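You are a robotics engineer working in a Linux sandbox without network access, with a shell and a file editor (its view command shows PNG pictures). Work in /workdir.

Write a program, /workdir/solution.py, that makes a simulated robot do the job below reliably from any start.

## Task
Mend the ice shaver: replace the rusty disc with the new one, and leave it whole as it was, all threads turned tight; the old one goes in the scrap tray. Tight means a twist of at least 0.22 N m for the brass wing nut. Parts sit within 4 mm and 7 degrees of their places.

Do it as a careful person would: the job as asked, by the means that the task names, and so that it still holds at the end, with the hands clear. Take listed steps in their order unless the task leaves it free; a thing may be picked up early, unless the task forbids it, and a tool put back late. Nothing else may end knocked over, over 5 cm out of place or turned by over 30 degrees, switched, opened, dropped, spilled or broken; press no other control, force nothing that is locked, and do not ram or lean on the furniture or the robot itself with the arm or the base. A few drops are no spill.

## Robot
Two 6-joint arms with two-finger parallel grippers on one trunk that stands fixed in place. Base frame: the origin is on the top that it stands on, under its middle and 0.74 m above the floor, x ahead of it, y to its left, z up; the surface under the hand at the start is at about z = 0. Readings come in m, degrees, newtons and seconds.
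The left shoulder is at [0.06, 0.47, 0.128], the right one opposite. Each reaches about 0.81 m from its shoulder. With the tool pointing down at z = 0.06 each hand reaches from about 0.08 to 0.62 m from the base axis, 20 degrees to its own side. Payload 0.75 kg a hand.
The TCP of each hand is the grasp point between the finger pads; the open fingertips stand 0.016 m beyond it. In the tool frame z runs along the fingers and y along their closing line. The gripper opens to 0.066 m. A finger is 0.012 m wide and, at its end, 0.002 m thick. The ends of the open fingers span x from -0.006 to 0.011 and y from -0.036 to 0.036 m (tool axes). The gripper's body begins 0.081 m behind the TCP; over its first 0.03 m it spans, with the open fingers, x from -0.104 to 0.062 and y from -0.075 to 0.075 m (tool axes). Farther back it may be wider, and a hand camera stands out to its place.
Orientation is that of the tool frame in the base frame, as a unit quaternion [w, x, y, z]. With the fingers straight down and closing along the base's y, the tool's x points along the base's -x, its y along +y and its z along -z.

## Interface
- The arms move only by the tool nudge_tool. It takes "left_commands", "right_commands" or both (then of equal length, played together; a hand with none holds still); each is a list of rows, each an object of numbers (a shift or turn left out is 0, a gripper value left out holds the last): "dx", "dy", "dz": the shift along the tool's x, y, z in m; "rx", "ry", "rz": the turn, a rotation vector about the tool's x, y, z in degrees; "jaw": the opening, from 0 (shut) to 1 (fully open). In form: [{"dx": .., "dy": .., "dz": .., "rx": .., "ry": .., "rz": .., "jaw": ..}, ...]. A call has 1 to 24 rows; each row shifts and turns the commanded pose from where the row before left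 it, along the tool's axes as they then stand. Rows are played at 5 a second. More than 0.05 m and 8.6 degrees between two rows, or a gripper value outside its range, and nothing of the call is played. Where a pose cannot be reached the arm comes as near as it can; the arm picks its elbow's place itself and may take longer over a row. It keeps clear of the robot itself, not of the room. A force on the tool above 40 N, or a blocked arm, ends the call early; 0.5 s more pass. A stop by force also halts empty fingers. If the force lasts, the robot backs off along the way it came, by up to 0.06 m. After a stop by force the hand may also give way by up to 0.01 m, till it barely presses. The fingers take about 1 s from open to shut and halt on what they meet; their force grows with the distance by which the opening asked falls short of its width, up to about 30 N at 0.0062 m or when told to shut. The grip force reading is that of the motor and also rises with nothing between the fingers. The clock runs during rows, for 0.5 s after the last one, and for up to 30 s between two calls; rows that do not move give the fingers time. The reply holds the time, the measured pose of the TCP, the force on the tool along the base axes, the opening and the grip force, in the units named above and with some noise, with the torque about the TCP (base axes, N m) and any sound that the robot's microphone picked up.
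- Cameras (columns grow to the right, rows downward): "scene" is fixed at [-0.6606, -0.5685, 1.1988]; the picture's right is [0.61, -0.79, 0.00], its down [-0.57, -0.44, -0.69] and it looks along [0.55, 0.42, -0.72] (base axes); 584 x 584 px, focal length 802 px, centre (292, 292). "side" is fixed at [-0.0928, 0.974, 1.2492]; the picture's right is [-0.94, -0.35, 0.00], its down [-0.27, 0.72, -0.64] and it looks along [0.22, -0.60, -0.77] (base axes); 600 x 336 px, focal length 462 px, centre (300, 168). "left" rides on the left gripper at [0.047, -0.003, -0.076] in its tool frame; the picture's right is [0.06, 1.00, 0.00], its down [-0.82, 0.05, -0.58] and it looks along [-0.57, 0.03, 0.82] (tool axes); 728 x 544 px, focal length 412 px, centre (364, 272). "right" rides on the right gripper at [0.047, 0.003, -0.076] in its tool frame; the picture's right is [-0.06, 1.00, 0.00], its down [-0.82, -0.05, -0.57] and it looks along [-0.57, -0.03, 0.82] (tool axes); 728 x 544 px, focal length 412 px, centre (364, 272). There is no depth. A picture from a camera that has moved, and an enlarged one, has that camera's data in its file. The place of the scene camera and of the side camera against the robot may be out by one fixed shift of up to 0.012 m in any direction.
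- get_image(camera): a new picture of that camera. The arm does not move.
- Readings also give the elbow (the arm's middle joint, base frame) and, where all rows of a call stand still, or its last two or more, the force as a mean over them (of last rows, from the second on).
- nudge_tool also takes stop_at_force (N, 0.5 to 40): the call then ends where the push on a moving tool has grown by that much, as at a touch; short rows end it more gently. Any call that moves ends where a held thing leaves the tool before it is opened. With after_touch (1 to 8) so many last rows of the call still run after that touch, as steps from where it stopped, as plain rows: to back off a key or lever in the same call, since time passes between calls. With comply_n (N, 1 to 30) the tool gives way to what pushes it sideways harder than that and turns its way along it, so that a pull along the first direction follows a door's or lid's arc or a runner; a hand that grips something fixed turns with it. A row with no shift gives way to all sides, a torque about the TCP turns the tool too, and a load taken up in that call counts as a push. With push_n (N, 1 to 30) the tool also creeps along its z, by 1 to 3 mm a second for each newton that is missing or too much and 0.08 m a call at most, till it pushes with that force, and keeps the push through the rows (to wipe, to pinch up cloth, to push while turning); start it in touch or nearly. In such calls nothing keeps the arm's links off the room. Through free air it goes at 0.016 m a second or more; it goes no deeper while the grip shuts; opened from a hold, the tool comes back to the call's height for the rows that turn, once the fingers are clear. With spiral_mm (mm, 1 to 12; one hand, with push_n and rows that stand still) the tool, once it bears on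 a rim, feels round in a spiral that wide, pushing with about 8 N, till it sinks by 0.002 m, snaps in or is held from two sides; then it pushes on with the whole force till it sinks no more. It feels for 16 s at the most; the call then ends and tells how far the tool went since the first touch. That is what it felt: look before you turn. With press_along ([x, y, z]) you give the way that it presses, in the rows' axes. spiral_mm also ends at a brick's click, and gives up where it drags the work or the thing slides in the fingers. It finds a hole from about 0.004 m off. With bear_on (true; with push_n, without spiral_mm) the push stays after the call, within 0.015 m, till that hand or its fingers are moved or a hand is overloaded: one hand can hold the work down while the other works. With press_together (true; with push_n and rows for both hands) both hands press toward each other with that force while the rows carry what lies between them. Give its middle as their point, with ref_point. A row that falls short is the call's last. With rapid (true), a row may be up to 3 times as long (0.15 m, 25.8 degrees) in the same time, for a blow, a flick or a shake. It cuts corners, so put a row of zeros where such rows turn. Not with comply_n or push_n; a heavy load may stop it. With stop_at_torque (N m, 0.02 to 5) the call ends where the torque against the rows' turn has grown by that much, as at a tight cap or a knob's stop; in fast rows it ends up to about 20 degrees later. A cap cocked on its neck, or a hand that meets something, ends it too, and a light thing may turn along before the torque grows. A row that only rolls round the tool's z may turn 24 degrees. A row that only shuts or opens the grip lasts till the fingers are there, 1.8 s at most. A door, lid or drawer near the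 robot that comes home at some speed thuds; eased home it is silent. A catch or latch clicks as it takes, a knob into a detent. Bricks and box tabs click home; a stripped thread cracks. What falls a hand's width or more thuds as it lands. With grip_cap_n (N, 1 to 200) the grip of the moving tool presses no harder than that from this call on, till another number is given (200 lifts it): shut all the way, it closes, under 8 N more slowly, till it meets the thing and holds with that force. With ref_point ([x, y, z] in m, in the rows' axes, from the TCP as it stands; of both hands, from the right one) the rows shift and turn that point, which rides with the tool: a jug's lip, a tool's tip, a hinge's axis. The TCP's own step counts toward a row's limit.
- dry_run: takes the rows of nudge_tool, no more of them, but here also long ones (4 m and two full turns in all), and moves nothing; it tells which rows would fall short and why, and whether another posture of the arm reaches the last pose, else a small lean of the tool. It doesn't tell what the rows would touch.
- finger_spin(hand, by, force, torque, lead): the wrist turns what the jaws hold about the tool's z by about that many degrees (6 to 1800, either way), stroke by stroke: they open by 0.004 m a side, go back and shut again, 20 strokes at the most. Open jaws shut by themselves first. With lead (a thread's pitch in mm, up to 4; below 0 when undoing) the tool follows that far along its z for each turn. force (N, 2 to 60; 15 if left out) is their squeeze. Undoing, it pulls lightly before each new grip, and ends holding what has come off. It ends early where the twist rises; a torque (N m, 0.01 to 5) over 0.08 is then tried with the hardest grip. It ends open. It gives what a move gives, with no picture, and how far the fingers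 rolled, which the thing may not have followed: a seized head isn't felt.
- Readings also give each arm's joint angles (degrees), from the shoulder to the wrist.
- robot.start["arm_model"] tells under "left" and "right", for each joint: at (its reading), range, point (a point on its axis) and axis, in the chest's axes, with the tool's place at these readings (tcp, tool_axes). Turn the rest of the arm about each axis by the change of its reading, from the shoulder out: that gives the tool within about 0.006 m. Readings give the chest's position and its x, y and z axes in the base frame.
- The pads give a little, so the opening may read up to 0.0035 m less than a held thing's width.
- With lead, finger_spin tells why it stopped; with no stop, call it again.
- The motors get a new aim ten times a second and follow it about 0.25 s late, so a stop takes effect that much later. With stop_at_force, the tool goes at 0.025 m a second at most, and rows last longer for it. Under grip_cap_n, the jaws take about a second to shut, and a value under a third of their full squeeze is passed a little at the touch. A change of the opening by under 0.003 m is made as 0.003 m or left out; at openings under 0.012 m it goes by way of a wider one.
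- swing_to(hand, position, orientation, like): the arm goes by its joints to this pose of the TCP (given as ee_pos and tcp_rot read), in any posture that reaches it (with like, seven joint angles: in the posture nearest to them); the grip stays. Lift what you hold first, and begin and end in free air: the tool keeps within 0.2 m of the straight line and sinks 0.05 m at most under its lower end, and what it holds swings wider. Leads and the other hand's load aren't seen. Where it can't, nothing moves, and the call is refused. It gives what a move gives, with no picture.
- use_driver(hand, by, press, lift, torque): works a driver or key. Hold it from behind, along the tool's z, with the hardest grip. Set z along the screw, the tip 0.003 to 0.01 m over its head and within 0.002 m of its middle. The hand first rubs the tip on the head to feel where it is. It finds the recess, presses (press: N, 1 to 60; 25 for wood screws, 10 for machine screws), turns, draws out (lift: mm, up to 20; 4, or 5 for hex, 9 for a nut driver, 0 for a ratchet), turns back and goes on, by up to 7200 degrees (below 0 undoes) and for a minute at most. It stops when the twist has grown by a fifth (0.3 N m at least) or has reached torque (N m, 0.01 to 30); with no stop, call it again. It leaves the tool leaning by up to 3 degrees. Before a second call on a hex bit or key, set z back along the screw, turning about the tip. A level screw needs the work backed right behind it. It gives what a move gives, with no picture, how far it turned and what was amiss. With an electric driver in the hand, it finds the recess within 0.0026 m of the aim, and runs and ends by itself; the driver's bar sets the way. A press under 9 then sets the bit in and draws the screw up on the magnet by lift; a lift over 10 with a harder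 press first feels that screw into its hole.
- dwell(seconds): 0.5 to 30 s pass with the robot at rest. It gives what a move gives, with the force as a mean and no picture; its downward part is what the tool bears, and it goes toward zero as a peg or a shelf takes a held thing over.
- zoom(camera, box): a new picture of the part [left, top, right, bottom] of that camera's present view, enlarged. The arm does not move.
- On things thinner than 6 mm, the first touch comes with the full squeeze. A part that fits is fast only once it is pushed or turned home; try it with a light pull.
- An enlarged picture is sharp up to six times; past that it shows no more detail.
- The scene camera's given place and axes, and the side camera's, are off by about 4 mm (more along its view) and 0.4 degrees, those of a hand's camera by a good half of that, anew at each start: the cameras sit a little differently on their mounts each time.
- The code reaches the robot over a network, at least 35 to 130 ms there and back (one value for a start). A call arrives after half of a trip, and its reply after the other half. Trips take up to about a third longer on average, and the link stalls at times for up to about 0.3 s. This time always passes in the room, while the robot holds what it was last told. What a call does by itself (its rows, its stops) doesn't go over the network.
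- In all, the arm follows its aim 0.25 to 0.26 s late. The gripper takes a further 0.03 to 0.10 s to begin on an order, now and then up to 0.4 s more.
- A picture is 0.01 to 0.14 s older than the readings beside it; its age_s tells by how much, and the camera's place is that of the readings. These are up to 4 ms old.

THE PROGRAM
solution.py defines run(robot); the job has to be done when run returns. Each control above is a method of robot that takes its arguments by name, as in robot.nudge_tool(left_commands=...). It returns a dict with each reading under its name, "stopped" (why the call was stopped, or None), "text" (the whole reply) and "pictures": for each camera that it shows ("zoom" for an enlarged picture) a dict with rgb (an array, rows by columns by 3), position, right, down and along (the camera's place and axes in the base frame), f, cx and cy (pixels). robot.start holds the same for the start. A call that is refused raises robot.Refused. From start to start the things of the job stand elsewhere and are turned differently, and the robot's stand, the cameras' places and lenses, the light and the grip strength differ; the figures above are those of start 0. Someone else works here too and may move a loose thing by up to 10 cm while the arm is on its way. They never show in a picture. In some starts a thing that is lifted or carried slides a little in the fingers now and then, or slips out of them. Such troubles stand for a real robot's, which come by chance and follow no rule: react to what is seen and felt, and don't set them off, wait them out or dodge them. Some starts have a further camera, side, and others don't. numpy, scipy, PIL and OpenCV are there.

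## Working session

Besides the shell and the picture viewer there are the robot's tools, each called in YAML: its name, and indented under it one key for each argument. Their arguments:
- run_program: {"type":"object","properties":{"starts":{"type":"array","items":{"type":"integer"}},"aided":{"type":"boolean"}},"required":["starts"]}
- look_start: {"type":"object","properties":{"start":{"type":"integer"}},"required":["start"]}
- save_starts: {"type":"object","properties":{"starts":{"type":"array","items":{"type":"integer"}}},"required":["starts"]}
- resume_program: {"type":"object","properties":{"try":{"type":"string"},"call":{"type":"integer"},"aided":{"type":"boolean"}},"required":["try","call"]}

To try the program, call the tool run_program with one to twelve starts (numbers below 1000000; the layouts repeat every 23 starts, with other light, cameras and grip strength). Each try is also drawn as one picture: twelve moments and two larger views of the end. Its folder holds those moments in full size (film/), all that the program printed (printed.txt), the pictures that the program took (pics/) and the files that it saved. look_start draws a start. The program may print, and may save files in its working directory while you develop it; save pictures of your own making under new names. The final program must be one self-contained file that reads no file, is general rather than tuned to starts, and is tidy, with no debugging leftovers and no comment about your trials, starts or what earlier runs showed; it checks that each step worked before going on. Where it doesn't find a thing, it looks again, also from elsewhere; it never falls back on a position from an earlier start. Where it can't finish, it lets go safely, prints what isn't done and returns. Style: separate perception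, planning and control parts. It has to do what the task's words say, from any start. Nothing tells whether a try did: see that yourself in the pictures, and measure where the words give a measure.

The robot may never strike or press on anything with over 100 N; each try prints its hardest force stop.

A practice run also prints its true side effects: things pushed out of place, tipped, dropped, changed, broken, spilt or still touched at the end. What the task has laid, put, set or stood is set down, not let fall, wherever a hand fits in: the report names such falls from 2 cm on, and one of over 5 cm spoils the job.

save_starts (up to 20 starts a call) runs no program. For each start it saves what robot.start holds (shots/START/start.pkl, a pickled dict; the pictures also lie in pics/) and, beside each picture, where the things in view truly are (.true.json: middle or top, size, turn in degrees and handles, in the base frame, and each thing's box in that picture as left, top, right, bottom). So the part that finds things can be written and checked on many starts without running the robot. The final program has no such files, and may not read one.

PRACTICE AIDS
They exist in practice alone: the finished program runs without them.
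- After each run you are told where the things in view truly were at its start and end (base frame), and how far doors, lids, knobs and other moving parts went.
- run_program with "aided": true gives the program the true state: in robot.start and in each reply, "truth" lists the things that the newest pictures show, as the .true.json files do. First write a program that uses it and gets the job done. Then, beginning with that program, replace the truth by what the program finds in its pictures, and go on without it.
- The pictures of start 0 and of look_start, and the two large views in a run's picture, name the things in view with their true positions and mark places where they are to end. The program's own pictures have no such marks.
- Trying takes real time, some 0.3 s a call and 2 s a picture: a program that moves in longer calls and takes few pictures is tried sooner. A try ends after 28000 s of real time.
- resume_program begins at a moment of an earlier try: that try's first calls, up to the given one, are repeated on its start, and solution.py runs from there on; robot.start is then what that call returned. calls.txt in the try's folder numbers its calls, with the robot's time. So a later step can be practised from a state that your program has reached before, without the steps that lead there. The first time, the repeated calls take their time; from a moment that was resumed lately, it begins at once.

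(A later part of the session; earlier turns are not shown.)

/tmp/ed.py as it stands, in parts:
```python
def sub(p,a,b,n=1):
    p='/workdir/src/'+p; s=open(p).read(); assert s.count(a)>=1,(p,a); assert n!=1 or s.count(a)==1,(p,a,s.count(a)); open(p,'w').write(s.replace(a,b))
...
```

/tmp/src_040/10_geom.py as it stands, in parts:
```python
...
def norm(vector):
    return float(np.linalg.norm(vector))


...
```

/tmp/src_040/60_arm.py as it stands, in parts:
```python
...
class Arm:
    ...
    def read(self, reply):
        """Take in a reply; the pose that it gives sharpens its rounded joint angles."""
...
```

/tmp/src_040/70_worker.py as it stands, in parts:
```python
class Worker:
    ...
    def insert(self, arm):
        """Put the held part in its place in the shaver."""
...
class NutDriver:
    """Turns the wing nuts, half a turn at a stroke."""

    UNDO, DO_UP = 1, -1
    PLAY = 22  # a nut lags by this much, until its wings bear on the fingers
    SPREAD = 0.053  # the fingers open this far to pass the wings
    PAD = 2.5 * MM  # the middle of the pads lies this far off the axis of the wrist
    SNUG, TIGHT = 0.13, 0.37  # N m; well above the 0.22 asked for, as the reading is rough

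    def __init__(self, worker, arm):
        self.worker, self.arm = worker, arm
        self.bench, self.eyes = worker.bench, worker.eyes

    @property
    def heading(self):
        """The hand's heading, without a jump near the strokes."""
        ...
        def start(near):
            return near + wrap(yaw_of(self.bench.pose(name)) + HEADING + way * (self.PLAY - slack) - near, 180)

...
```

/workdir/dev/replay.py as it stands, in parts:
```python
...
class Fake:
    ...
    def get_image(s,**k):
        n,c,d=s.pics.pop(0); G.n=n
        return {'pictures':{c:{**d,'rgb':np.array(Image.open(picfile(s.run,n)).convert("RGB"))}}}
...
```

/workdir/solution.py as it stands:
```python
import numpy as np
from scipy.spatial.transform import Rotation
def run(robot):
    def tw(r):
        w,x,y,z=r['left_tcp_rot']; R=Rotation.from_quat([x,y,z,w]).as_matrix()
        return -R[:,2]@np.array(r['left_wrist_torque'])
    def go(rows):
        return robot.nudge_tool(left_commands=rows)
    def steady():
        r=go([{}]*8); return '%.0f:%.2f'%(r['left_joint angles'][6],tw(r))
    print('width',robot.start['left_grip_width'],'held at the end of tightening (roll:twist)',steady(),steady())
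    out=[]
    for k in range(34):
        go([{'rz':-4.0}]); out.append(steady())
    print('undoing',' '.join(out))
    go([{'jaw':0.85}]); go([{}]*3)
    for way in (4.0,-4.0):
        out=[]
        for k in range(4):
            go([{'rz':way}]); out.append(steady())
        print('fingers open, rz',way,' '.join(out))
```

```bash
cd /workdir && cat > exp/breakaway.py <<'EOF'
import numpy as np
from scipy.spatial.transform import Rotation
PLAN=[(-4.0,34)]
def run(robot):
    def tw(r):
        w,x,y,z=r['left_tcp_rot']; R=Rotation.from_quat([x,y,z,w]).as_matrix()
        return -R[:,2]@np.array(r['left_wrist_torque'])
    def go(rows):
        return robot.nudge_tool(left_commands=rows)
    r=robot.get_image(camera='left')
    p=np.array(robot.start['left_ee_pos'])
    def nut(r):
        ts=[t for t in r.get('truth',[]) if t['name']=='brass wing nut']
        return min(ts,key=lambda t:np.linalg.norm(np.array(t['centre'])-p)) if ts else None
    print(nut(r))
    def steady():
        r=go([{}]*8); t=nut(r)
        return 'roll %.1f tw %.2f nut %s w %.1f F %s'%(r['left_joint angles'][6],tw(r),t and t['yaw'],1000*r['left_grip_width'],r['left_force'])
    print(steady())
    for step,count in PLAN:
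        for k in range(count):
            r=go([{'rz':step}]); print('%+d (%.2f)'%(step,tw(r)),steady())
EOF
cp exp/breakaway.py solution.py; grep -h -B12 -A1 "steady_twist" runs/036_start222/log.txt | grep -E "roll|steady" | cut -c1-130 | tail -60
```

```text
  [ 850  1134] roll -9 (0.2 78.0 183.4 h20.7 t0.6) tw 0.05 lag 0.79 w 14.6 F[ 1.3 -3.9  0.7]
  [ 851  1135] roll -9 (0.2 78.0 183.4 h11.8 t0.5) tw 0.05 lag 0.84 w 14.6 F[ 0.2  1.2 -1.6]
  [ 852  1136] roll -9 (0.2 78.1 183.3 h2.9 t0.5) tw 0.08 lag 0.96 w 14.6 F[ 2.0 -3.5  0.0]
  [ 853  1137] roll -9 (0.2 78.1 183.3 h-5.9 t0.5) tw 0.04 lag 1.20 w 14.6 F[ 1.7 -5.1  0.2]
  [ 854  1138] roll -9 (0.2 78.1 183.3 h-15.2 t0.5) tw -0.01 lag 0.84 w 14.6 F[ 1.7 -5.3  1.4]
  [ 855  1139] roll -9 (0.2 78.1 183.3 h-24.3 t0.5) tw 0.04 lag 0.74 w 14.6 F[-0.4  0.8 -0.3]
  [ 856  1140] roll -9 (0.2 78.1 183.2 h-33.4 t0.5) tw 0.05 lag 0.69 w 14.6 F[ 0.1 -0.4  0.3]
  [ 857  1140] roll -9 (0.3 78.1 183.2 h-42.5 t0.5) tw 0.04 lag 0.54 w 14.6 F[ 0.9 -3.8  0.1]
  [ 858  1141] roll -9 (0.3 78.1 183.2 h-50.5 t0.5) tw 0.19 lag 1.55 w 14.6 F[ 0.4 -1.7  0.9]
  [ 861  1144] steady_twist 0.141
  [ 862  1144] roll -4 (0.3 78.1 183.2 h-54.2 t0.5) tw 0.22 lag 1.84 w 14.6 F[ 0.7 -4.5  2.2]
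  [ 865  1147] steady_twist 0.193
  [ 867  1149] roll 11 (0.0 78.2 183.2 h-44.4 t0.6) tw -0.01 lag 0.20 w 52.8 F[-1.8  4.1 -3.1]
  [ 874  1154] roll 6 (3.4 76.9 182.7 h-37.9 t0.2) tw -0.02 lag -0.27 w 52.8 F[ 1.2 -3.4 -0.6]
  [ 875  1155] roll -6 (3.6 77.0 183.1 h-43.2 t0.1) tw 0.04 lag 0.46 w 52.8 F[ 1.8 -7.8  1.7]
  [ 878  1157] steady_twist 0.007
  [ 880  1159] roll -9 (1.8 75.6 183.3 h-51.6 t0.5) tw 0.10 lag 1.19 w 14.9 F[-1.1 -1.2  0.0]
  [ 881  1160] roll -4 (1.5 75.4 183.6 h-54.9 t0.6) tw 0.22 lag 1.85 w 14.9 F[-1.1 -4.2 -0.2]
  [ 882  1161] roll -4 (1.3 75.3 183.6 h-58.7 t0.6) tw 0.27 lag 2.05 w 14.9 F[-1.4 -4.5 -0.4]
  [ 883  1162] roll -4 (1.1 75.3 183.6 h-62.2 t0.6) tw 0.30 lag 2.53 w 14.9 F[-2.1 -4.5 -0.6]
  [ 884  1163] roll -4 (0.9 75.4 183.2 h-66.1 t0.7) tw 0.38 lag 2.56 w 14.9 F[-1.3 -5.8 -0.5]
  [ 885  1163] roll -4 (0.7 75.4 183.2 h-70.2 t0.7) tw 0.35 lag 2.54 w 15.1 F[-1.5 -4.8  0.2]
  [ 886  1164] roll -4 (0.5 75.4 183.2 h-74.5 t0.8) tw 0.33 lag 2.21 w 15.6 F[-1.5 -5.4  1.0]
  [ 887  1165] roll -4 (0.2 75.7 183.5 h-77.9 t0.8) tw 0.40 lag 2.82 w 15.6 F[-3.4  0.7 -0.1]
  [ 890  1167] steady_twist 0.369
  [ 891  1168] roll -4 (0.1 75.8 183.5 h-81.4 t0.9) tw 0.54 lag 3.21 w 15.8 F[-3.1 -0.8  0.0]
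  [ 894  1170] steady_twist 0.448
  [ 998  1310] roll -183 (0.9 -77.7 183.7 h-134.4 t0.2) tw 0.07 lag 0.77 w 14.6 F[-0.8  5.0 -0.3]
  [1000  1314] roll 183 (0.8 -78.6 183.7 h48.1 t0.2) tw 0.01 lag -0.30 w 52.8 F[ 0.9 -5.0  0.0]
  [1005  1320] roll -181 (0.6 -77.2 182.3 h-134.3 t0.3) tw 0.01 lag 0.63 w 14.6 F[ 0.6  1.0  0.3]
  [1007  1324] roll 183 (0.8 -77.6 182.0 h48.5 t0.2) tw 0.02 lag -0.19 w 52.8 F[  1.5 -10.1   2.8]
  [1012  1327] roll 6 (-0.0 -78.1 182.8 h53.3 t0.0) tw -0.00 lag -0.05 w 52.8 F[-1.6  6.1  0.2]
  [1013  1328] roll -6 (-0.0 -78.1 182.9 h47.7 t0.0) tw -0.00 lag 0.38 w 52.8 F[-1.7  7.4 -2.2]
  [1016  1330] steady_twist -0.000
  [1018  1332] roll -9 (-1.1 -78.8 182.7 h38.9 t0.3) tw 0.06 lag 0.61 w 14.6 F[ 0.3 -2.0  0.0]
  [1019  1333] roll -9 (-1.2 -78.8 182.7 h30.1 t0.3) tw 0.08 lag 0.79 w 14.6 F[ 0.8 -6.4  2.4]
  [1020  1334] roll -9 (-1.3 -78.6 182.6 h21.0 t0.2) tw 0.07 lag 0.72 w 14.6 F[ 2.2 -8.6  5.2]
  [1021  1335] roll -9 (-1.4 -78.3 182.6 h12.1 t0.2) tw 0.06 lag 0.78 w 14.6 F[ 1.8 -3.1  0.4]
  [1022  1336] roll -9 (-1.5 -78.2 182.6 h3.1 t0.2) tw 0.05 lag 0.79 w 14.6 F[-0.9  2.6 -0.3]
  [1023  1336] roll -9 (-1.5 -77.9 182.6 h-5.8 t0.2) tw 0.03 lag 0.93 w 14.6 F[ 1.0 -1.2  0.5]
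  [1024  1337] roll -9 (-1.4 -77.7 182.3 h-14.8 t0.1) tw 0.04 lag 0.93 w 14.6 F[-0.9  2.8  0.5]
  [1025  1338] roll -9 (-1.3 -77.4 182.3 h-24.0 t0.1) tw 0.01 lag 0.67 w 14.6 F[-1.2  0.5  0.3]
  [1026  1339] roll -9 (-1.2 -77.4 182.3 h-33.1 t0.2) tw 0.07 lag 0.59 w 14.6 F[-0.7  3.2  0.2]
  [1027  1340] roll -9 (-1.1 -77.1 182.3 h-41.9 t0.2) tw 0.03 lag 0.80 w 14.6 F[-1.5  6.4 -0.3]
  [1028  1340] roll -9 (-0.9 -76.9 182.7 h-50.3 t0.2) tw 0.18 lag 1.29 w 14.6 F[-1.4  5.1  0.2]
  [1031  1343] steady_twist 0.165
  [1033  1345] roll 10 (-0.9 -77.1 182.8 h-40.4 t0.2) tw -0.01 lag 0.03 w 52.8 F[ 0.9 -5.1 -0.4]
  [1039  1349] roll 6 (1.6 -79.9 182.7 h-33.3 t0.3) tw 0.03 lag -0.02 w 52.8 F[ 0.5 -3.1  1.8]
  [1040  1350] roll -6 (1.2 -79.7 181.6 h-38.8 t0.3) tw 0.01 lag 0.54 w 52.8 F[  1.5 -10.1   3.9]
  [1043  1352] steady_twist 0.019
  [1045  1354] roll -9 (1.3 -79.3 181.5 h-47.3 t0.2) tw 0.09 lag 1.04 w 14.9 F[ 1.0 -4.7  1.2]
  [1046  1355] roll -9 (1.0 -79.4 181.5 h-55.3 t0.3) tw 0.26 lag 2.08 w 14.9 F[-1.9  4.9 -0.5]
  [1047  1356] roll -4 (0.7 -79.5 181.3 h-59.2 t0.3) tw 0.31 lag 2.14 w 14.9 F[-1.8  4.6 -0.5]
  [1048  1357] roll -4 (0.6 -79.5 181.4 h-62.5 t0.3) tw 0.38 lag 2.83 w 14.9 F[-1.2  4.4  0.0]
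  [1049  1358] roll -4 (0.5 -79.5 181.3 h-66.7 t0.3) tw 0.37 lag 2.63 w 14.9 F[-2.1  4.7 -0.5]
  [1050  1358] roll -4 (0.5 -79.9 181.4 h-70.8 t0.4) tw 0.31 lag 2.54 w 15.4 F[-0.5 -2.7  0.0]
  [1051  1359] roll -4 (0.3 -79.7 181.4 h-74.4 t0.4) tw 0.43 lag 2.94 w 15.6 F[-1.7 -0.3  0.3]
  [1054  1362] steady_twist 0.378
  [1055  1362] roll -4 (0.2 -79.8 181.4 h-77.9 t0.3) tw 0.50 lag 3.53 w 15.6 F[-0.6 -2.8  0.8]
  [1058  1365] steady_twist 0.447
```

resume_program:
  try: "040_start242"
  call: 991
  aided: true

```text
start 242: the program ran to its end; ended at 1351 s after 70 calls; force stops 0; side effects: shave nut0 is still touched; picture: runs/042_start242/film.png
truly, at the start (base frame, m): new disc middle [0.201, 0.264, 0.009], turned -60.0 degrees; ice drum middle [0.13, 0.1, 0.112], turned -90.0 degrees; press spindle middle [0.13, 0.1, 0.146], turned -90.0 degrees; cross bar middle [0.13, 0.1, 0.163], turned -90.0 degrees; hand wheel middle [0.13, 0.099, 0.206], turned -90.0 degrees; brass wing nut middle [0.13, 0.178, 0.174], turned -90.0 degrees; brass wing nut middle [0.13, 0.022, 0.173], turned -90.0 degrees; rusty disc middle [0.13, 0.1, 0.091], turned -90.0 degrees; shave tray top [0.21, -0.27, 0.004], turned -90.0 degrees; shaver leaflet middle [0.513, 0.399, 0.133], turned -91.0 degrees; scrap tray middle [0.21, -0.27, 0.011], turned -90.0 degrees
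truly, at the end (base frame, m): new disc middle [0.131, 0.099, 0.091], turned -90.0 degrees; ice drum middle [0.13, 0.1, 0.112], turned -90.0 degrees; press spindle middle [0.13, 0.101, 0.146], turned -90.0 degrees; cross bar middle [0.13, 0.1, 0.163], turned -90.0 degrees; hand wheel middle [0.33, 0.201, 0.021], turned -90.0 degrees; brass wing nut middle [0.13, 0.178, 0.174], turned 52.0 degrees; brass wing nut middle [0.294, 0.118, 0.012], turned -112.0 degrees; rusty disc middle [0.211, -0.269, 0.013], turned 90.0 degrees; shave tray top [0.21, -0.27, 0.004], turned -90.0 degrees; scrap tray middle [0.21, -0.27, 0.011], turned -90.0 degrees; shaver leaflet middle [0.513, 0.399, 0.133], turned -91.0 degrees
{'name': 'brass wing nut', 'centre': [0.13, 0.178, 0.174], 'size': [0.04, 0.017, 0.023], 'yaw': -20.0, 'tilt': 0, 'foot_top_z': [0.162, 0.185]}
roll 18.5 tw 0.34 nut -20.0 w 15.8 F [-1.7, -2.0, -2.9]
-4 (0.01) roll 20.4 tw 0.02 nut -20.0 w 15.6 F [-0.6, -7.3, -0.2]
-4 (0.03) roll 24.3 tw 0.08 nut -20.0 w 15.4 F [-1.2, -2.0, -0.1]
-4 (-0.02) roll 28.6 tw 0.06 nut -20.0 w 15.0 F [-0.3, -6.0, 0.1]
-4 (-0.09) roll 31.7 tw -0.06 nut -20.0 w 15.0 F [-0.7, -3.4, 0.2]
-4 (-0.21) roll 35.3 tw -0.10 nut -20.0 w 15.0 F [-1.9, -4.8, -0.3]
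-4 (-0.32) roll 38.4 tw -0.26 nut -19.0 w 15.0 F [-1.8, -2.2, -0.7]
-4 (-0.27) roll 42.7 tw -0.21 nut -19.0 w 15.4 F [-0.8, -2.1, -0.1]
-4 (-0.24) roll 47.2 tw -0.24 nut -18.0 w 15.4 F [0.1, -3.5, -0.2]
-4 (-0.25) roll 51.3 tw -0.18 nut -18.0 w 15.6 F [-1.3, 1.4, 0.3]
-4 (-0.21) roll 55.0 tw -0.14 nut -17.0 w 15.8 F [-1.7, -0.4, -0.2]
-4 (-0.09) roll 59.4 tw -0.11 nut -17.0 w 15.8 F [-1.5, -0.7, 0.1]
-4 (-0.11) roll 63.6 tw -0.10 nut -17.0 w 15.8 F [-2.3, 1.2, -0.8]
-4 (-0.03) roll 67.8 tw -0.03 nut -17.0 w 15.6 F [-1.2, -0.6, 0.4]
-4 (-0.01) roll 72.2 tw 0.02 nut -17.0 w 15.4 F [-1.5, -1.1, -0.1]
-4 (0.04) roll 76.7 tw 0.07 nut -17.0 w 15.0 F [-0.7, 1.5, -1.1]
-4 (-0.05) roll 80.0 tw -0.03 nut -17.0 w 14.7 F [0.3, -4.8, -0.2]
-4 (-0.23) roll 83.1 tw -0.18 nut -17.0 w 15.0 F [-0.9, 2.2, 0.5]
-4 (-0.36) roll 86.4 tw -0.28 nut -16.0 w 15.0 F [-1.8, 3.7, -0.4]
-4 (-0.28) roll 91.0 tw -0.17 nut -12.0 w 15.0 F [0.0, 0.1, 0.4]
-4 (-0.23) roll 94.9 tw -0.16 nut -8.0 w 15.0 F [-1.5, 3.2, -4.0]
-4 (-0.13) roll 99.3 tw -0.10 nut -3.0 w 15.0 F [-1.8, 2.7, -3.5]
-4 (-0.10) roll 103.8 tw -0.02 nut 2.0 w 15.0 F [-1.1, 0.8, -2.3]
-4 (-0.09) roll 107.8 tw -0.09 nut 6.0 w 15.0 F [-1.7, 3.6, -1.6]
-4 (-0.10) roll 111.7 tw -0.07 nut 11.0 w 15.0 F [-0.9, 4.9, -2.4]
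-4 (-0.06) roll 116.0 tw -0.02 nut 15.0 w 15.0 F [-1.6, 5.3, -1.5]
-4 (-0.12) roll 119.7 tw -0.11 nut 19.0 w 15.0 F [-2.4, 6.8, -0.8]
-4 (-0.10) roll 123.8 tw -0.06 nut 23.0 w 15.0 F [-0.8, 3.1, 3.5]
-4 (-0.07) roll 127.8 tw -0.13 nut 27.0 w 15.0 F [-2.5, 5.8, -2.8]
-4 (-0.08) roll 131.9 tw -0.08 nut 32.0 w 15.0 F [-1.2, 4.6, 2.4]
-4 (-0.07) roll 136.1 tw -0.03 nut 36.0 w 15.0 F [-0.9, 3.5, 3.2]
-4 (-0.08) roll 140.0 tw -0.05 nut 40.0 w 15.0 F [-0.5, 2.3, 2.4]
-4 (-0.09) roll 144.0 tw -0.07 nut 44.0 w 15.0 F [-0.7, 2.6, 4.4]
-4 (-0.07) roll 147.6 tw -0.10 nut 48.0 w 15.0 F [-3.2, 7.9, -3.4]
-4 (-0.08) roll 152.0 tw -0.05 nut 52.0 w 15.0 F [-3.0, 6.3, -2.0]
```

```bash
cd /workdir && sed -i 's/^PLAN=.*/PLAN=[(4.0,16),(-4.0,30)]/' exp/breakaway.py && sed -i "s/ F %s'%(\(.*\),r\['left_force'\])/ %s'%(\1,[l for l in r['text'].split('\\\\n') if 'crack' in l])/" exp/breakaway.py && sed -i "s/print('%+d (%.2f)'%(step,tw(r)),steady())/print('%+d (%.2f)'%(step,tw(r)),steady(),'CRACK' if 'crack' in r['text'] else '')/" exp/breakaway.py && tail -9 exp/breakaway.py && cp exp/breakaway.py solution.py
```

```text
        return min(ts,key=lambda t:np.linalg.norm(np.array(t['centre'])-p)) if ts else None
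    print(nut(r))
    def steady():
        r=go([{}]*8); t=nut(r)
        return 'roll %.1f tw %.2f nut %s w %.1f %s'%(r['left_joint angles'][6],tw(r),t and t['yaw'],1000*r['left_grip_width'],[l for l in r['text'].split('\n') if 'crack' in l])
    print(steady())
    for step,count in PLAN:
        for k in range(count):
            r=go([{'rz':step}]); print('%+d (%.2f)'%(step,tw(r)),steady(),'CRACK' if 'crack' in r['text'] else '')
```

resume_program:
  try: "040_start242"
  call: 991
  aided: true

```text
start 242: the program ran to its end; ended at 1386 s after 94 calls; force stops 0; side effects: shave nut0 is still touched; picture: runs/043_start242/film.png
truly, at the start (base frame, m): new disc middle [0.201, 0.264, 0.009], turned -60.0 degrees; ice drum middle [0.13, 0.1, 0.112], turned -90.0 degrees; press spindle middle [0.13, 0.1, 0.146], turned -90.0 degrees; cross bar middle [0.13, 0.1, 0.163], turned -90.0 degrees; hand wheel middle [0.13, 0.099, 0.206], turned -90.0 degrees; brass wing nut middle [0.13, 0.178, 0.174], turned -90.0 degrees; brass wing nut middle [0.13, 0.022, 0.173], turned -90.0 degrees; rusty disc middle [0.13, 0.1, 0.091], turned -90.0 degrees; shave tray top [0.21, -0.27, 0.004], turned -90.0 degrees; shaver leaflet middle [0.513, 0.399, 0.133], turned -91.0 degrees; scrap tray middle [0.21, -0.27, 0.011], turned -90.0 degrees
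truly, at the end (base frame, m): new disc middle [0.131, 0.099, 0.091], turned -90.0 degrees; ice drum middle [0.13, 0.1, 0.112], turned -90.0 degrees; press spindle middle [0.13, 0.101, 0.146], turned -90.0 degrees; cross bar middle [0.13, 0.1, 0.163], turned -90.0 degrees; hand wheel middle [0.33, 0.201, 0.021], turned -90.0 degrees; brass wing nut middle [0.13, 0.178, 0.173], turned -50.0 degrees; brass wing nut middle [0.294, 0.118, 0.012], turned -112.0 degrees; rusty disc middle [0.211, -0.269, 0.013], turned 90.0 degrees; shave tray top [0.21, -0.27, 0.004], turned -90.0 degrees; scrap tray middle [0.21, -0.27, 0.011], turned -90.0 degrees; shaver leaflet middle [0.513, 0.399, 0.133], turned -91.0 degrees
{'name': 'brass wing nut', 'centre': [0.13, 0.178, 0.174], 'size': [0.04, 0.017, 0.023], 'yaw': -20.0, 'tilt': 0, 'foot_top_z': [0.162, 0.185]}
roll 18.5 tw 0.34 nut -20.0 w 15.8 []
+4 (0.56) roll 15.2 tw 0.49 nut -23.0 w 15.8 [] 
+4 (0.67) roll 11.4 tw 0.47 nut -26.0 w 15.8 [] 
+4 (0.71) roll 8.0 tw 0.57 nut -29.0 w 16.1 [] 
+4 (0.84) roll 4.6 tw 0.66 nut -32.0 w 16.1 [] 
+4 (0.93) roll 1.0 tw 0.79 nut -36.0 w 16.1 [] 
+4 (1.00) roll -2.5 tw 0.87 nut -39.0 w 16.3 [] 
+4 (1.10) roll -6.0 tw 0.90 nut -42.0 w 16.3 [] 
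+4 (1.22) roll -9.5 tw 0.96 nut -46.0 w 16.3 [] 
+4 (1.29) roll -13.2 tw 1.05 nut -49.0 w 16.5 [] 
+4 (1.45) roll -16.5 tw 1.15 nut -52.0 w 16.5 [] 
+4 (1.55) roll -20.4 tw 1.18 nut -56.0 w 16.5 [] 
+4 (1.61) roll -23.6 tw 1.27 nut -59.0 w 16.7 [] 
+4 (1.74) roll -27.6 tw 1.34 nut -62.0 w 16.7 [] 
+4 (1.77) roll -31.1 tw 1.40 nut -66.0 w 16.9 [] 
+4 (1.85) roll -34.7 tw 1.39 nut -69.0 w 16.9 [] 
+4 (1.91) roll -38.7 tw 1.44 nut -73.0 w 17.2 [] 
-4 (0.90) roll -38.9 tw 0.83 nut -74.0 w 16.5 [] 
-4 (0.37) roll -37.5 tw 0.44 nut -75.0 w 16.1 [] 
-4 (0.06) roll -35.7 tw 0.06 nut -74.0 w 15.6 [] 
-4 (0.03) roll -31.6 tw 0.04 nut -74.0 w 15.4 [] 
-4 (0.04) roll -27.4 tw 0.05 nut -74.0 w 15.2 [] 
-4 (0.01) roll -23.6 tw 0.03 nut -74.0 w 15.0 [] 
-4 (-0.14) roll -20.5 tw -0.10 nut -74.0 w 14.7 [] 
-4 (-0.30) roll -16.9 tw -0.22 nut -74.0 w 15.0 [] 
-4 (-0.29) roll -13.0 tw -0.24 nut -73.0 w 15.2 [] 
-4 (-0.29) roll -9.3 tw -0.20 nut -73.0 w 15.4 [] 
-4 (-0.23) roll -5.2 tw -0.20 nut -73.0 w 15.6 [] 
-4 (-0.21) roll -0.4 tw -0.14 nut -73.0 w 15.8 [] 
-4 (-0.16) roll 3.5 tw -0.15 nut -72.0 w 15.8 [] 
-4 (-0.10) roll 7.8 tw -0.06 nut -72.0 w 15.8 [] 
-4 (-0.02) roll 12.5 tw 0.01 nut -72.0 w 15.6 [] 
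-4 (0.02) roll 16.7 tw 0.02 nut -72.0 w 15.4 [] 
-4 (0.02) roll 20.4 tw 0.07 nut -72.0 w 15.0 [] 
-4 (-0.05) roll 24.3 tw -0.02 nut -72.0 w 14.7 [] 
-4 (-0.21) roll 27.3 tw -0.17 nut -72.0 w 14.7 [] 
-4 (-0.37) roll 30.8 tw -0.27 nut -72.0 w 15.0 [] 
-4 (-0.42) roll 34.4 tw -0.33 nut -71.0 w 15.0 [] 
-4 (-0.62) roll 37.7 tw -0.46 nut -70.0 w 15.4 [] 
-4 (-0.87) roll 40.4 tw -0.65 nut -68.0 w 15.4 [] 
-4 (-0.52) roll 45.5 tw -0.47 nut -67.0 w 16.1 [] 
-4 (-0.59) roll 49.4 tw -0.51 nut -65.0 w 16.3 [] 
-4 (-0.86) roll 52.5 tw -0.68 nut -63.0 w 16.5 [] 
-4 (-1.13) roll 55.6 tw -0.83 nut -61.0 w 16.5 [] 
-4 (-1.22) roll 58.7 tw -0.91 nut -58.0 w 16.5 [] 
-4 (-1.36) roll 62.2 tw -1.03 nut -55.0 w 16.7 [] 
-4 (-1.26) roll 66.5 tw -0.92 nut -50.0 w 16.7 []
```

```bash
cd /workdir && python3 - <<'EOF'
import sys
sys.path.insert(0,'/tmp')
from ed import *
sub('70_worker.py' if False else '/workdir/src/70_worker.py', "SNUG, TIGHT = 0.13, 0.37  # N m; well above the 0.22 asked for, as the reading is rough", "SNUG, TIGHT = 0.13, 0.48  # N m; well above the 0.22 asked for, as the reading is rough")
EOF
cat /tmp/ed.py; grep -n "SNUG, TIGHT\|for share in" src/70_worker.py; grep "^== 15\|^== 17" runs/036_start22[2-5]/log.txt
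```

```text
def sub(p,a,b,n=1):
    p='/workdir/src/'+p; s=open(p).read(); assert s.count(a)>=1,(p,a); assert n!=1 or s.count(a)==1,(p,a,s.count(a)); open(p,'w').write(s.replace(a,b))
def between(p,a,b,new):
    """replace from the start of a up to the start of b (or the end of the file)"""
    p='/workdir/src/'+p; s=open(p).read(); assert s.count(a)==1,(p,a,s.count(a)); i=s.index(a); j=s.index(b,i+1) if b else len(s)
    open(p,'w').write(s[:i]+new+s[j:])
269:    SNUG, TIGHT = 0.13, 0.37  # N m; well above the 0.22 asked for, as the reading is rough
405:        for share in (1, 1, 0.9, 0.8, 0.75):
runs/036_start222/log.txt:== 15 fit the left wing nut (call 745, 923 s real)
runs/036_start222/log.txt:== 17 fit the hand wheel (call 1062, 1275 s real)
runs/036_start223/log.txt:== 15 fit the left wing nut (call 726, 903 s real)
runs/036_start223/log.txt:== 17 fit the hand wheel (call 1068, 1252 s real)
runs/036_start224/log.txt:== 15 fit the left wing nut (call 781, 930 s real)
runs/036_start224/log.txt:== 17 fit the hand wheel (call 1133, 1293 s real)
runs/036_start225/log.txt:== 15 fit the left wing nut (call 767, 899 s real)
runs/036_start225/log.txt:== 17 fit the hand wheel (call 1094, 1240 s real)Traceback (most recent call last):
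  File "<stdin>", line 4, in <module>
  File "/tmp/ed.py", line 2, in sub
    p='/workdir/src/'+p; s=open(p).read(); assert s.count(a)>=1,(p,a); assert n!=1 or s.count(a)==1,(p,a,s.count(a)); open(p,'w').write(s.replace(a,b))
                           ~~~~^^^
FileNotFoundError: [Errno 2] No such file or directory: '/workdir/src//workdir/src/70_worker.py'
```

```bash
cd /workdir && python3 - <<'EOF'
import sys
sys.path.insert(0,'/tmp')
from ed import *
sub('70_worker.py', "SNUG, TIGHT = 0.13, 0.37  # N m; well above the 0.22 asked for, as the reading is rough", "SNUG, TIGHT = 0.13, 0.48  # N m; about twice the 0.22 asked for, as the reading is rough")
sub('70_worker.py', "for share in (1, 1, 0.9, 0.8, 0.75):", "for share in (1, 1, 0.85, 0.7, 0.6):")
EOF
python3 build.py dev
```

```text
2469 lines
```

run_program:
  starts: [252,253,254,255,256,257]
  aided: true

```text
start 252: the program ran to its end; ended at 1445 s after 1195 calls; force stops 0; side effects: none; picture: runs/044_start252/film.png
truly, at the start (base frame, m): new disc middle [0.096, 0.276, 0.009], turned 141.0 degrees; ice drum middle [0.13, 0.05, 0.112], turned -90.0 degrees; press spindle middle [0.13, 0.05, 0.146], turned -90.0 degrees; cross bar middle [0.13, 0.05, 0.163], turned -90.0 degrees; hand wheel middle [0.13, 0.049, 0.206], turned -90.0 degrees; brass wing nut middle [0.13, 0.128, 0.174], turned -90.0 degrees; brass wing nut middle [0.13, -0.028, 0.173], turned -90.0 degrees; shave tray top [0.21, -0.32, 0.004], turned -90.0 degrees; scrap tray middle [0.21, -0.32, 0.011], turned -90.0 degrees; shaver leaflet middle [0.464, 0.434, 0.133], turned -74.0 degrees
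truly, at the end (base frame, m): new disc middle [0.13, 0.05, 0.091], turned 90.0 degrees; ice drum middle [0.131, 0.05, 0.112], turned -89.0 degrees; press spindle middle [0.13, 0.051, 0.146], turned -90.0 degrees; cross bar middle [0.131, 0.05, 0.163], turned -90.0 degrees; hand wheel middle [0.129, 0.05, 0.206], turned -90.0 degrees; brass wing nut middle [0.13, 0.128, 0.174], turned -56.0 degrees; brass wing nut middle [0.13, -0.028, 0.174], turned -48.0 degrees; rusty disc middle [0.211, -0.319, 0.013], turned -90.0 degrees; shave tray top [0.21, -0.32, 0.004], turned -90.0 degrees; scrap tray middle [0.21, -0.32, 0.011], turned -90.0 degrees
453:     stopped in row 5 (left hand): the held thing left the tool; the commanded pose is now the measured one
1195: DONE (call 1195, 1447 s real, cpu 101)

start 253: the program ran to its end; ended at 1531 s after 1256 calls; force stops 0; side effects: none; picture: runs/044_start253/film.png
truly, at the start (base frame, m): new disc middle [0.211, 0.272, 0.009], turned 90.0 degrees; ice drum middle [0.13, 0.1, 0.112], turned -90.0 degrees; press spindle middle [0.13, 0.1, 0.146], turned -90.0 degrees; cross bar middle [0.13, 0.1, 0.163], turned -90.0 degrees; hand wheel middle [0.13, 0.099, 0.206], turned -90.0 degrees; brass wing nut middle [0.13, 0.178, 0.174], turned -90.0 degrees; brass wing nut middle [0.13, 0.022, 0.173], turned -90.0 degrees; shave tray top [0.21, -0.27, 0.004], turned -90.0 degrees; shaver leaflet middle [0.462, 0.383, 0.133], turned -106.0 degrees; scrap tray middle [0.21, -0.27, 0.011], turned -90.0 degrees
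truly, at the end (base frame, m): new disc middle [0.13, 0.099, 0.091], turned 91.0 degrees; ice drum middle [0.131, 0.099, 0.112], turned -90.0 degrees; press spindle middle [0.132, 0.099, 0.146], turned -90.0 degrees; cross bar middle [0.131, 0.099, 0.163], turned -90.0 degrees; hand wheel middle [0.131, 0.099, 0.206], turned -90.0 degrees; brass wing nut middle [0.13, 0.178, 0.174], turned -34.0 degrees; brass wing nut middle [0.13, 0.022, 0.173], turned 107.0 degrees; rusty disc middle [0.212, -0.269, 0.013], turned -90.0 degrees; shave tray top [0.21, -0.27, 0.004], turned -90.0 degrees; scrap tray middle [0.21, -0.27, 0.011], turned -90.0 degrees; shaver leaflet middle [0.462, 0.383, 0.133], turned -106.0 degrees
1256: DONE (call 1256, 1484 s real, cpu 89)

start 254: the program ran to its end; ended at 1438 s after 1159 calls; force stops 0; side effects: none; picture: runs/044_start254/film.png
truly, at the start (base frame, m): new disc middle [0.118, 0.315, 0.009], turned 71.0 degrees; ice drum middle [0.13, 0.1, 0.112], turned -90.0 degrees; press spindle middle [0.13, 0.1, 0.146], turned -90.0 degrees; cross bar middle [0.13, 0.1, 0.163], turned -90.0 degrees; hand wheel middle [0.13, 0.099, 0.206], turned -90.0 degrees; brass wing nut middle [0.13, 0.178, 0.174], turned -90.0 degrees; brass wing nut middle [0.13, 0.022, 0.173], turned -90.0 degrees; shave tray top [0.21, -0.27, 0.004], turned -90.0 degrees; shaver leaflet middle [0.423, 0.432, 0.133], turned -102.0 degrees; scrap tray middle [0.21, -0.27, 0.011], turned -90.0 degrees
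truly, at the end (base frame, m): new disc middle [0.131, 0.1, 0.091], turned 90.0 degrees; ice drum middle [0.13, 0.099, 0.112], turned -90.0 degrees; press spindle middle [0.13, 0.1, 0.146], turned -89.0 degrees; cross bar middle [0.131, 0.1, 0.163], turned -90.0 degrees; hand wheel middle [0.131, 0.1, 0.206], turned -90.0 degrees; brass wing nut middle [0.13, 0.178, 0.174], turned -41.0 degrees; brass wing nut middle [0.13, 0.022, 0.174], turned -51.0 degrees; rusty disc middle [0.212, -0.268, 0.013], turned 90.0 degrees; shave tray top [0.21, -0.27, 0.004], turned -90.0 degrees; scrap tray middle [0.21, -0.27, 0.011], turned -90.0 degrees; shaver leaflet middle [0.423, 0.432, 0.133], turned -102.0 degrees
1159: DONE (call 1159, 1382 s real, cpu 89)

start 255: the program ran to its end; ended at 1395 s after 1139 calls; force stops 0; side effects: none; picture: runs/044_start255/film.png
truly, at the start (base frame, m): new disc middle [0.126, 0.303, 0.009], turned -124.0 degrees; ice drum middle [0.13, 0.1, 0.112], turned -90.0 degrees; press spindle middle [0.13, 0.1, 0.146], turned -90.0 degrees; cross bar middle [0.13, 0.1, 0.163], turned -90.0 degrees; hand wheel middle [0.13, 0.099, 0.206], turned -90.0 degrees; brass wing nut middle [0.13, 0.178, 0.174], turned -90.0 degrees; brass wing nut middle [0.13, 0.022, 0.173], turned -90.0 degrees; shave tray top [0.21, -0.27, 0.004], turned -90.0 degrees; shaver leaflet middle [0.501, 0.454, 0.133], turned -96.0 degrees; scrap tray middle [0.21, -0.27, 0.011], turned -90.0 degrees
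truly, at the end (base frame, m): new disc middle [0.13, 0.099, 0.091], turned -90.0 degrees; ice drum middle [0.131, 0.101, 0.112], turned -112.0 degrees; press spindle middle [0.13, 0.099, 0.146], turned -90.0 degrees; cross bar middle [0.13, 0.1, 0.163], turned -90.0 degrees; hand wheel middle [0.131, 0.098, 0.206], turned -90.0 degrees; brass wing nut middle [0.13, 0.178, 0.174], turned -37.0 degrees; brass wing nut middle [0.13, 0.022, 0.174], turned -48.0 degrees; rusty disc middle [0.211, -0.268, 0.013], turned 90.0 degrees; shave tray top [0.21, -0.27, 0.004], turned -90.0 degrees; scrap tray middle [0.21, -0.27, 0.011], turned -90.0 degrees
524:     stopped in row 6 (left hand): the held thing left the tool; the commanded pose is now the measured one
1139: DONE (call 1139, 1353 s real, cpu 90)

start 256: the program ran to its end; ended at 1427 s after 1126 calls; force stops 0; side effects: none; picture: runs/044_start256/film.png
truly, at the start (base frame, m): new disc middle [0.18, 0.316, 0.009], turned -58.0 degrees; ice drum middle [0.13, 0.1, 0.112], turned -90.0 degrees; press spindle middle [0.13, 0.1, 0.146], turned -90.0 degrees; cross bar middle [0.13, 0.1, 0.163], turned -90.0 degrees; hand wheel middle [0.13, 0.099, 0.206], turned -90.0 degrees; brass wing nut middle [0.13, 0.178, 0.174], turned -90.0 degrees; brass wing nut middle [0.13, 0.022, 0.173], turned -90.0 degrees; rusty disc middle [0.13, 0.1, 0.091], turned -90.0 degrees; shave tray top [0.21, -0.27, 0.004], turned -90.0 degrees; shaver leaflet middle [0.496, 0.329, 0.133], turned -82.0 degrees; scrap tray middle [0.21, -0.27, 0.011], turned -90.0 degrees
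truly, at the end (base frame, m): new disc middle [0.13, 0.1, 0.091], turned -90.0 degrees; ice drum middle [0.13, 0.1, 0.112], turned -90.0 degrees; press spindle middle [0.13, 0.1, 0.146], turned -89.0 degrees; cross bar middle [0.13, 0.1, 0.163], turned -90.0 degrees; hand wheel middle [0.131, 0.099, 0.206], turned -89.0 degrees; brass wing nut middle [0.13, 0.178, 0.174], turned -39.0 degrees; brass wing nut middle [0.13, 0.022, 0.174], turned -49.0 degrees; rusty disc middle [0.211, -0.269, 0.013], turned 90.0 degrees; shave tray top [0.21, -0.27, 0.004], turned -90.0 degrees; scrap tray middle [0.21, -0.27, 0.011], turned -90.0 degrees; shaver leaflet middle [0.496, 0.329, 0.133], turned -82.0 degrees
1126: DONE (call 1126, 1394 s real, cpu 93)

start 257: the program ran to its end; ended at 1423 s after 1154 calls; force stops 0; side effects: none; picture: runs/044_start257/film.png
truly, at the start (base frame, m): new disc middle [0.244, 0.453, 0.009], turned -126.0 degrees; ice drum middle [0.13, 0.1, 0.112], turned -90.0 degrees; press spindle middle [0.13, 0.1, 0.146], turned -90.0 degrees; cross bar middle [0.13, 0.1, 0.163], turned -90.0 degrees; hand wheel middle [0.13, 0.099, 0.206], turned -90.0 degrees; brass wing nut middle [0.13, 0.178, 0.174], turned -90.0 degrees; brass wing nut middle [0.13, 0.022, 0.173], turned -90.0 degrees; shave tray top [0.21, -0.27, 0.004], turned -90.0 degrees; shaver leaflet middle [0.497, 0.367, 0.133], turned -93.0 degrees; scrap tray middle [0.21, -0.27, 0.011], turned -90.0 degrees
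truly, at the end (base frame, m): new disc middle [0.13, 0.099, 0.091], turned -90.0 degrees; ice drum middle [0.13, 0.099, 0.112], turned -90.0 degrees; press spindle middle [0.131, 0.1, 0.146], turned 0.0 degrees; cross bar middle [0.13, 0.099, 0.163], turned -90.0 degrees; hand wheel middle [0.13, 0.099, 0.206], turned -90.0 degrees; brass wing nut middle [0.13, 0.178, 0.174], turned -47.0 degrees; brass wing nut middle [0.13, 0.022, 0.174], turned -47.0 degrees; rusty disc middle [0.211, -0.269, 0.013], turned 90.0 degrees; shave tray top [0.21, -0.27, 0.004], turned -90.0 degrees; scrap tray middle [0.21, -0.27, 0.011], turned -90.0 degrees; shaver leaflet middle [0.497, 0.367, 0.133], turned -93.0 degrees
1154: DONE (call 1154, 1439 s real, cpu 93)
```

```bash
cd /workdir && cat > dev/tight.py <<'EOF'
import sys,glob,re
for d in sorted(glob.glob('/workdir/runs/'+sys.argv[1]+'*')):
    L=open(d+'/log.txt').read().split('\n')
    for step in (15,16):
        i=next(k for k,l in enumerate(L) if l.startswith('== %d'%step)); j=next(k for k,l in enumerate(L) if l.startswith('== %d'%(step+1)))
        ev=[]
        for l in L[i:j]:
            if 'steady_twist' in l: ev.append(l.split()[-1])
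            elif 'measure' in l:
                m=re.search(r'true\(\S+ \S+ \S+ y(\S+)',l); ev.append('[%s]'%(m and m.group(1)))
        peak=max(float(re.search(r' tw (\S+)',l).group(1)) for l in L[i:j] if ' roll ' in l)
        print(d[-3:],step,' '.join(ev[-10:]),'peak',peak)
EOF
python3 dev/tight.py 044; grep -n "ice drum\|drum" runs/044_start255/log.txt | grep -E "measure|locate|check_load|spot" | cut -c1-190 | head -24
```

```text
252 15 [-23] [157] 0.008 0.116 0.187 [50] -0.005 0.469 0.562 [33] peak 0.62
252 16 [-23] [-24] [157] 0.016 0.203 [59] 0.012 0.479 0.565 [42] peak 0.62
253 15 [157] [-23] [158] 0.012 0.205 [71] 0.028 0.506 0.600 [56] peak 0.65
253 16 [-22] 0.028 0.162 [-126] 0.042 0.509 [-154] 0.042 0.563 [-163] peak 0.65
254 15 [157] [-23] [157] 0.005 0.228 [61] 0.029 0.473 0.540 [49] peak 0.61
254 16 [-51] [-23] [-23] [157] 0.014 0.179 [54] 0.001 0.483 [39] peak 0.54
255 15 [-22] [-22] [158] 0.046 0.194 [66] -0.003 0.468 0.552 [53] peak 0.61
255 16 [-22] [-24] [158] 0.022 0.225 [56] 0.011 0.469 0.523 [42] peak 0.59
256 15 [-22] [-23] [157] 0.030 0.182 [64] -0.010 0.434 0.511 [51] peak 0.57
256 16 [-23] [157] 0.012 0.096 0.175 [59] 0.007 0.461 0.548 [41] peak 0.6
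257 15 [157] 0.011 [76] 0.043 0.177 [63] 0.009 0.473 0.550 [43] peak 0.64
257 16 [-22] [157] 0.029 0.158 0.209 [58] 0.020 0.462 0.517 [43] peak 0.58
50:  [  84   175] measure l hand wheel  (-0.2 0.1 185.1 y-0.1 t1.3) true(0 -1 183 y0 t1) err(-0.2 0.7 -1.6 y-0) dT [-0.3 -0.2 -0.1 -0.0 -0.0 -0.1] dW [-1.0  0.2 -0.5] | frame 0.92/336 wheel 
55:  [  95   185] measure l hand wheel  (0.4 -0.5 212.4 y0.0 t1.7) true(1 -1 210 y0 t2) err(-0.7 -0.1 -1.4 y0) grip (-0.1 -3.0 27.2 h-89.9 t0.2) dT [-0.0  0.0 -0.1  0.0 -0.1  0.1] dW [-0.3 -
65:  [ 116   212] measure l right wing nut  (0.0 -78.0 162.7 y0.2 t0.0) true(0 -78 162 y0 t0) err(0.0 0.0 0.9 y0) dT [-0.0 -0.5 -1.0  0.2 -0.0  0.1] dW [ 0.1 -0.1 -0.1] | frame 0.91/463 bar 
72:  [ 128   224] measure l right wing nut  (0.0 -78.0 162.7 y111.4 t0.0) true(0 -78 162 y112 t0) err(0.0 0.0 -0.1 y-1) dT [ 0.3 -0.1 -0.0 -0.0  0.2 -0.1] dW [ 0.2 -0.1  0.2] | frame 0.94/42
89:  [ 158   265] measure l right wing nut  (0.0 -78.0 165.4 y113.0 t0.0) true(0 -78 165 y113 t0) err(0.0 0.0 0.6 y0) dT [-0.1 -0.3  0.1  0.0  0.0 -0.0] dW [-0.0 -0.2 -0.1] | frame 0.95/418 
107:  [ 196   313] measure l right wing nut  (0.0 -78.0 168.0 y113.1 t0.0) true(0 -78 167 y113 t0) err(0.0 0.0 0.2 y0) dT [ 0.0  0.5  0.0  0.0 -0.0  0.1] dW [-0.1  0.2 -0.0] | frame 0.93/416
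117:  [ 218   337] measure l right wing nut  (1.1 -78.5 183.3 y113.1 t1.3) true(1 -78 183 y113 t0) err(-0.1 -0.3 -0.5 y0) grip (-0.1 0.1 19.4 h-68.2 t0.7) dT [ 0.3  0.0  0.3 -0.1 -0.2  0.1] 
127:  [ 241   371] measure l left wing nut  (0.0 78.0 162.2 y-0.6 t0.0) true(0 78 162 y0 t0) err(0.0 0.0 -0.6 y-1) dT [-0.0  0.0 -0.2  0.1 -0.0  0.0] dW [ 0.1 -0.2 -0.0] | frame 0.91/643 bar
134:  [ 253   384] measure l left wing nut  (0.0 78.0 162.7 y112.2 t0.0) true(0 78 162 y112 t0) err(0.0 0.0 -0.1 y0) dT [ 0.1  0.1  0.1 -0.1  0.0  0.0] dW [-0.0  0.1  0.2] | frame 0.91/680 b
150:  [ 277   420] measure l left wing nut  (0.0 78.0 165.0 y111.9 t0.0) true(0 78 165 y112 t0) err(0.0 0.0 0.2 y-0) dT [-0.2 -0.2  0.0 -0.0  0.0 -0.1] dW [-0.1 -0.1 -0.0] | frame 0.91/671 b
165:  [ 297   453] measure l left wing nut  (0.0 78.0 167.5 y113.2 t0.0) true(0 78 167 y113 t0) err(0.0 0.0 -0.3 y0) dT [-0.2  0.5 -0.1 -0.1 -0.0  0.1] dW [ 0.1  0.2  0.1] | frame 0.91/665 b
174:  [ 312   472] measure l left wing nut  (-0.2 77.4 184.6 y112.8 t1.1) true(0 77 184 y113 t0) err(-0.3 0.6 -0.2 y-0) grip (0.1 -0.3 18.9 h-67.7 t0.7) dT [ 0.3 -0.2 -0.2  0.0 -0.1 -0.1] dW
184:  [ 334   507] measure l cross bar  (-0.1 0.1 150.1 y0.1 t0.3) true(0 0 150 y0 t0) err(-0.1 0.1 0.2 y0) dT [-0.2  0.1  0.0  0.0 -0.1  0.0] dW [ 0.2  0.1  0.0] | frame 0.93/407 bar 0.94/4
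189:  [ 345   520] measure l cross bar  (0.1 1.8 207.6 y-0.2 t2.1) true(0 1 204 y0 t2) err(0.0 0.3 0.7 y-0) grip (0.0 -2.9 20.4 h-90.0 t1.8) dT [ 0.1 -0.1  0.3 -0.0 -0.1 -0.0] dW [-0.0 -0.2 
199:  [ 367   548] measure l press spindle  (0.0 -0.1 91.9 y-0.5 t1.0) true(0 1 92 y0 t1) err(-0.1 -0.2 -0.7 y-1) dT [ 0.2  0.2  0.3 -0.1 -0.0  0.0] dW [-0.1  0.2 -0.1] | frame 0.94/527 spin
204:  [ 380   562] measure l press spindle  (-1.0 -0.7 149.0 y-0.5 t1.0) true(-1 0 148 y0 t1) err(-0.3 0.2 0.4 y-0) grip (-0.1 -2.5 110.9 h-90.0 t0.1) dT [-0.7 -0.0 -0.0 -0.0 -0.1 -0.0] dW [
214:  [ 400   584] measure l ice drum  (-0.3 0.2 85.9 y-0.0 t0.3) true(0 0 86 y0 t0) err(-0.2 0.2 -0.2 y-0) dT [ 0.1  0.2 -0.0  0.1  0.0 -0.1] dW [-0.3 -0.1 -0.3] | frame 0.92/457 drum 1.00/
219:  [ 418   599] measure l ice drum  (1.5 0.0 106.0 y-0.0 t0.3) true(2 -1 106 y0 t0) err(-0.6 1.0 -0.1 y-0) grip (47.6 -2.1 49.5 h-89.9 t0.1) dT [-0.0  0.2 -0.0 -0.1 -0.0  0.1] dW [ 0.1 -0
220:  [ 419   599] check_load l ice drum True (1.1 0.5 103.1 y0.2 t1.2) true(2 -1 106 y0 t0) err(-0.9 0.9 -3.0 y0) grip (47.7 -1.7 52.7 h-90.1 t1.1) | drum 0.91/202 0.2s
223:  [ 423   607] check_load l ice drum True (-122.1 151.7 50.2 y0.4 t1.3) true(-122 153 49 y0 t1) err(-0.3 -0.8 0.1 y0) grip (47.5 -2.3 49.5 h-90.1 t0.3) | drum 0.96/197 0.2s
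226:  [ 432   616] locate l ice drum True (-125.2 152.6 -0.8 y0.2 t0.3) true(-125 153 0 y0 t0) err(-0.1 -0.3 -0.9 y0) | drum 1.00/139 0.2s
294:  [ 581   795] locate l ice drum True (-125.3 152.7 -0.9 y0.3 t0.2) true(-125 153 0 y0 t0) err(-0.2 -0.3 -1.0 y0) | drum 0.99/129 0.2s
296:  [ 585   800] locate l ice drum True (-125.0 153.0 -0.8 y0.3 t0.1) true(-125 153 0 y0 t0) err(0.0 0.1 -0.9 y0) | drum 0.98/118 0.2s
301:  [ 593   807] check_load l ice drum True (-124.0 153.0 51.1 y0.1 t0.6) true(-124 153 51 y0 t0) err(0.0 0.2 -0.0 y0) grip (47.6 -2.5 49.5 h-90.1 t0.3) | drum 0.97/195 0.2s
```

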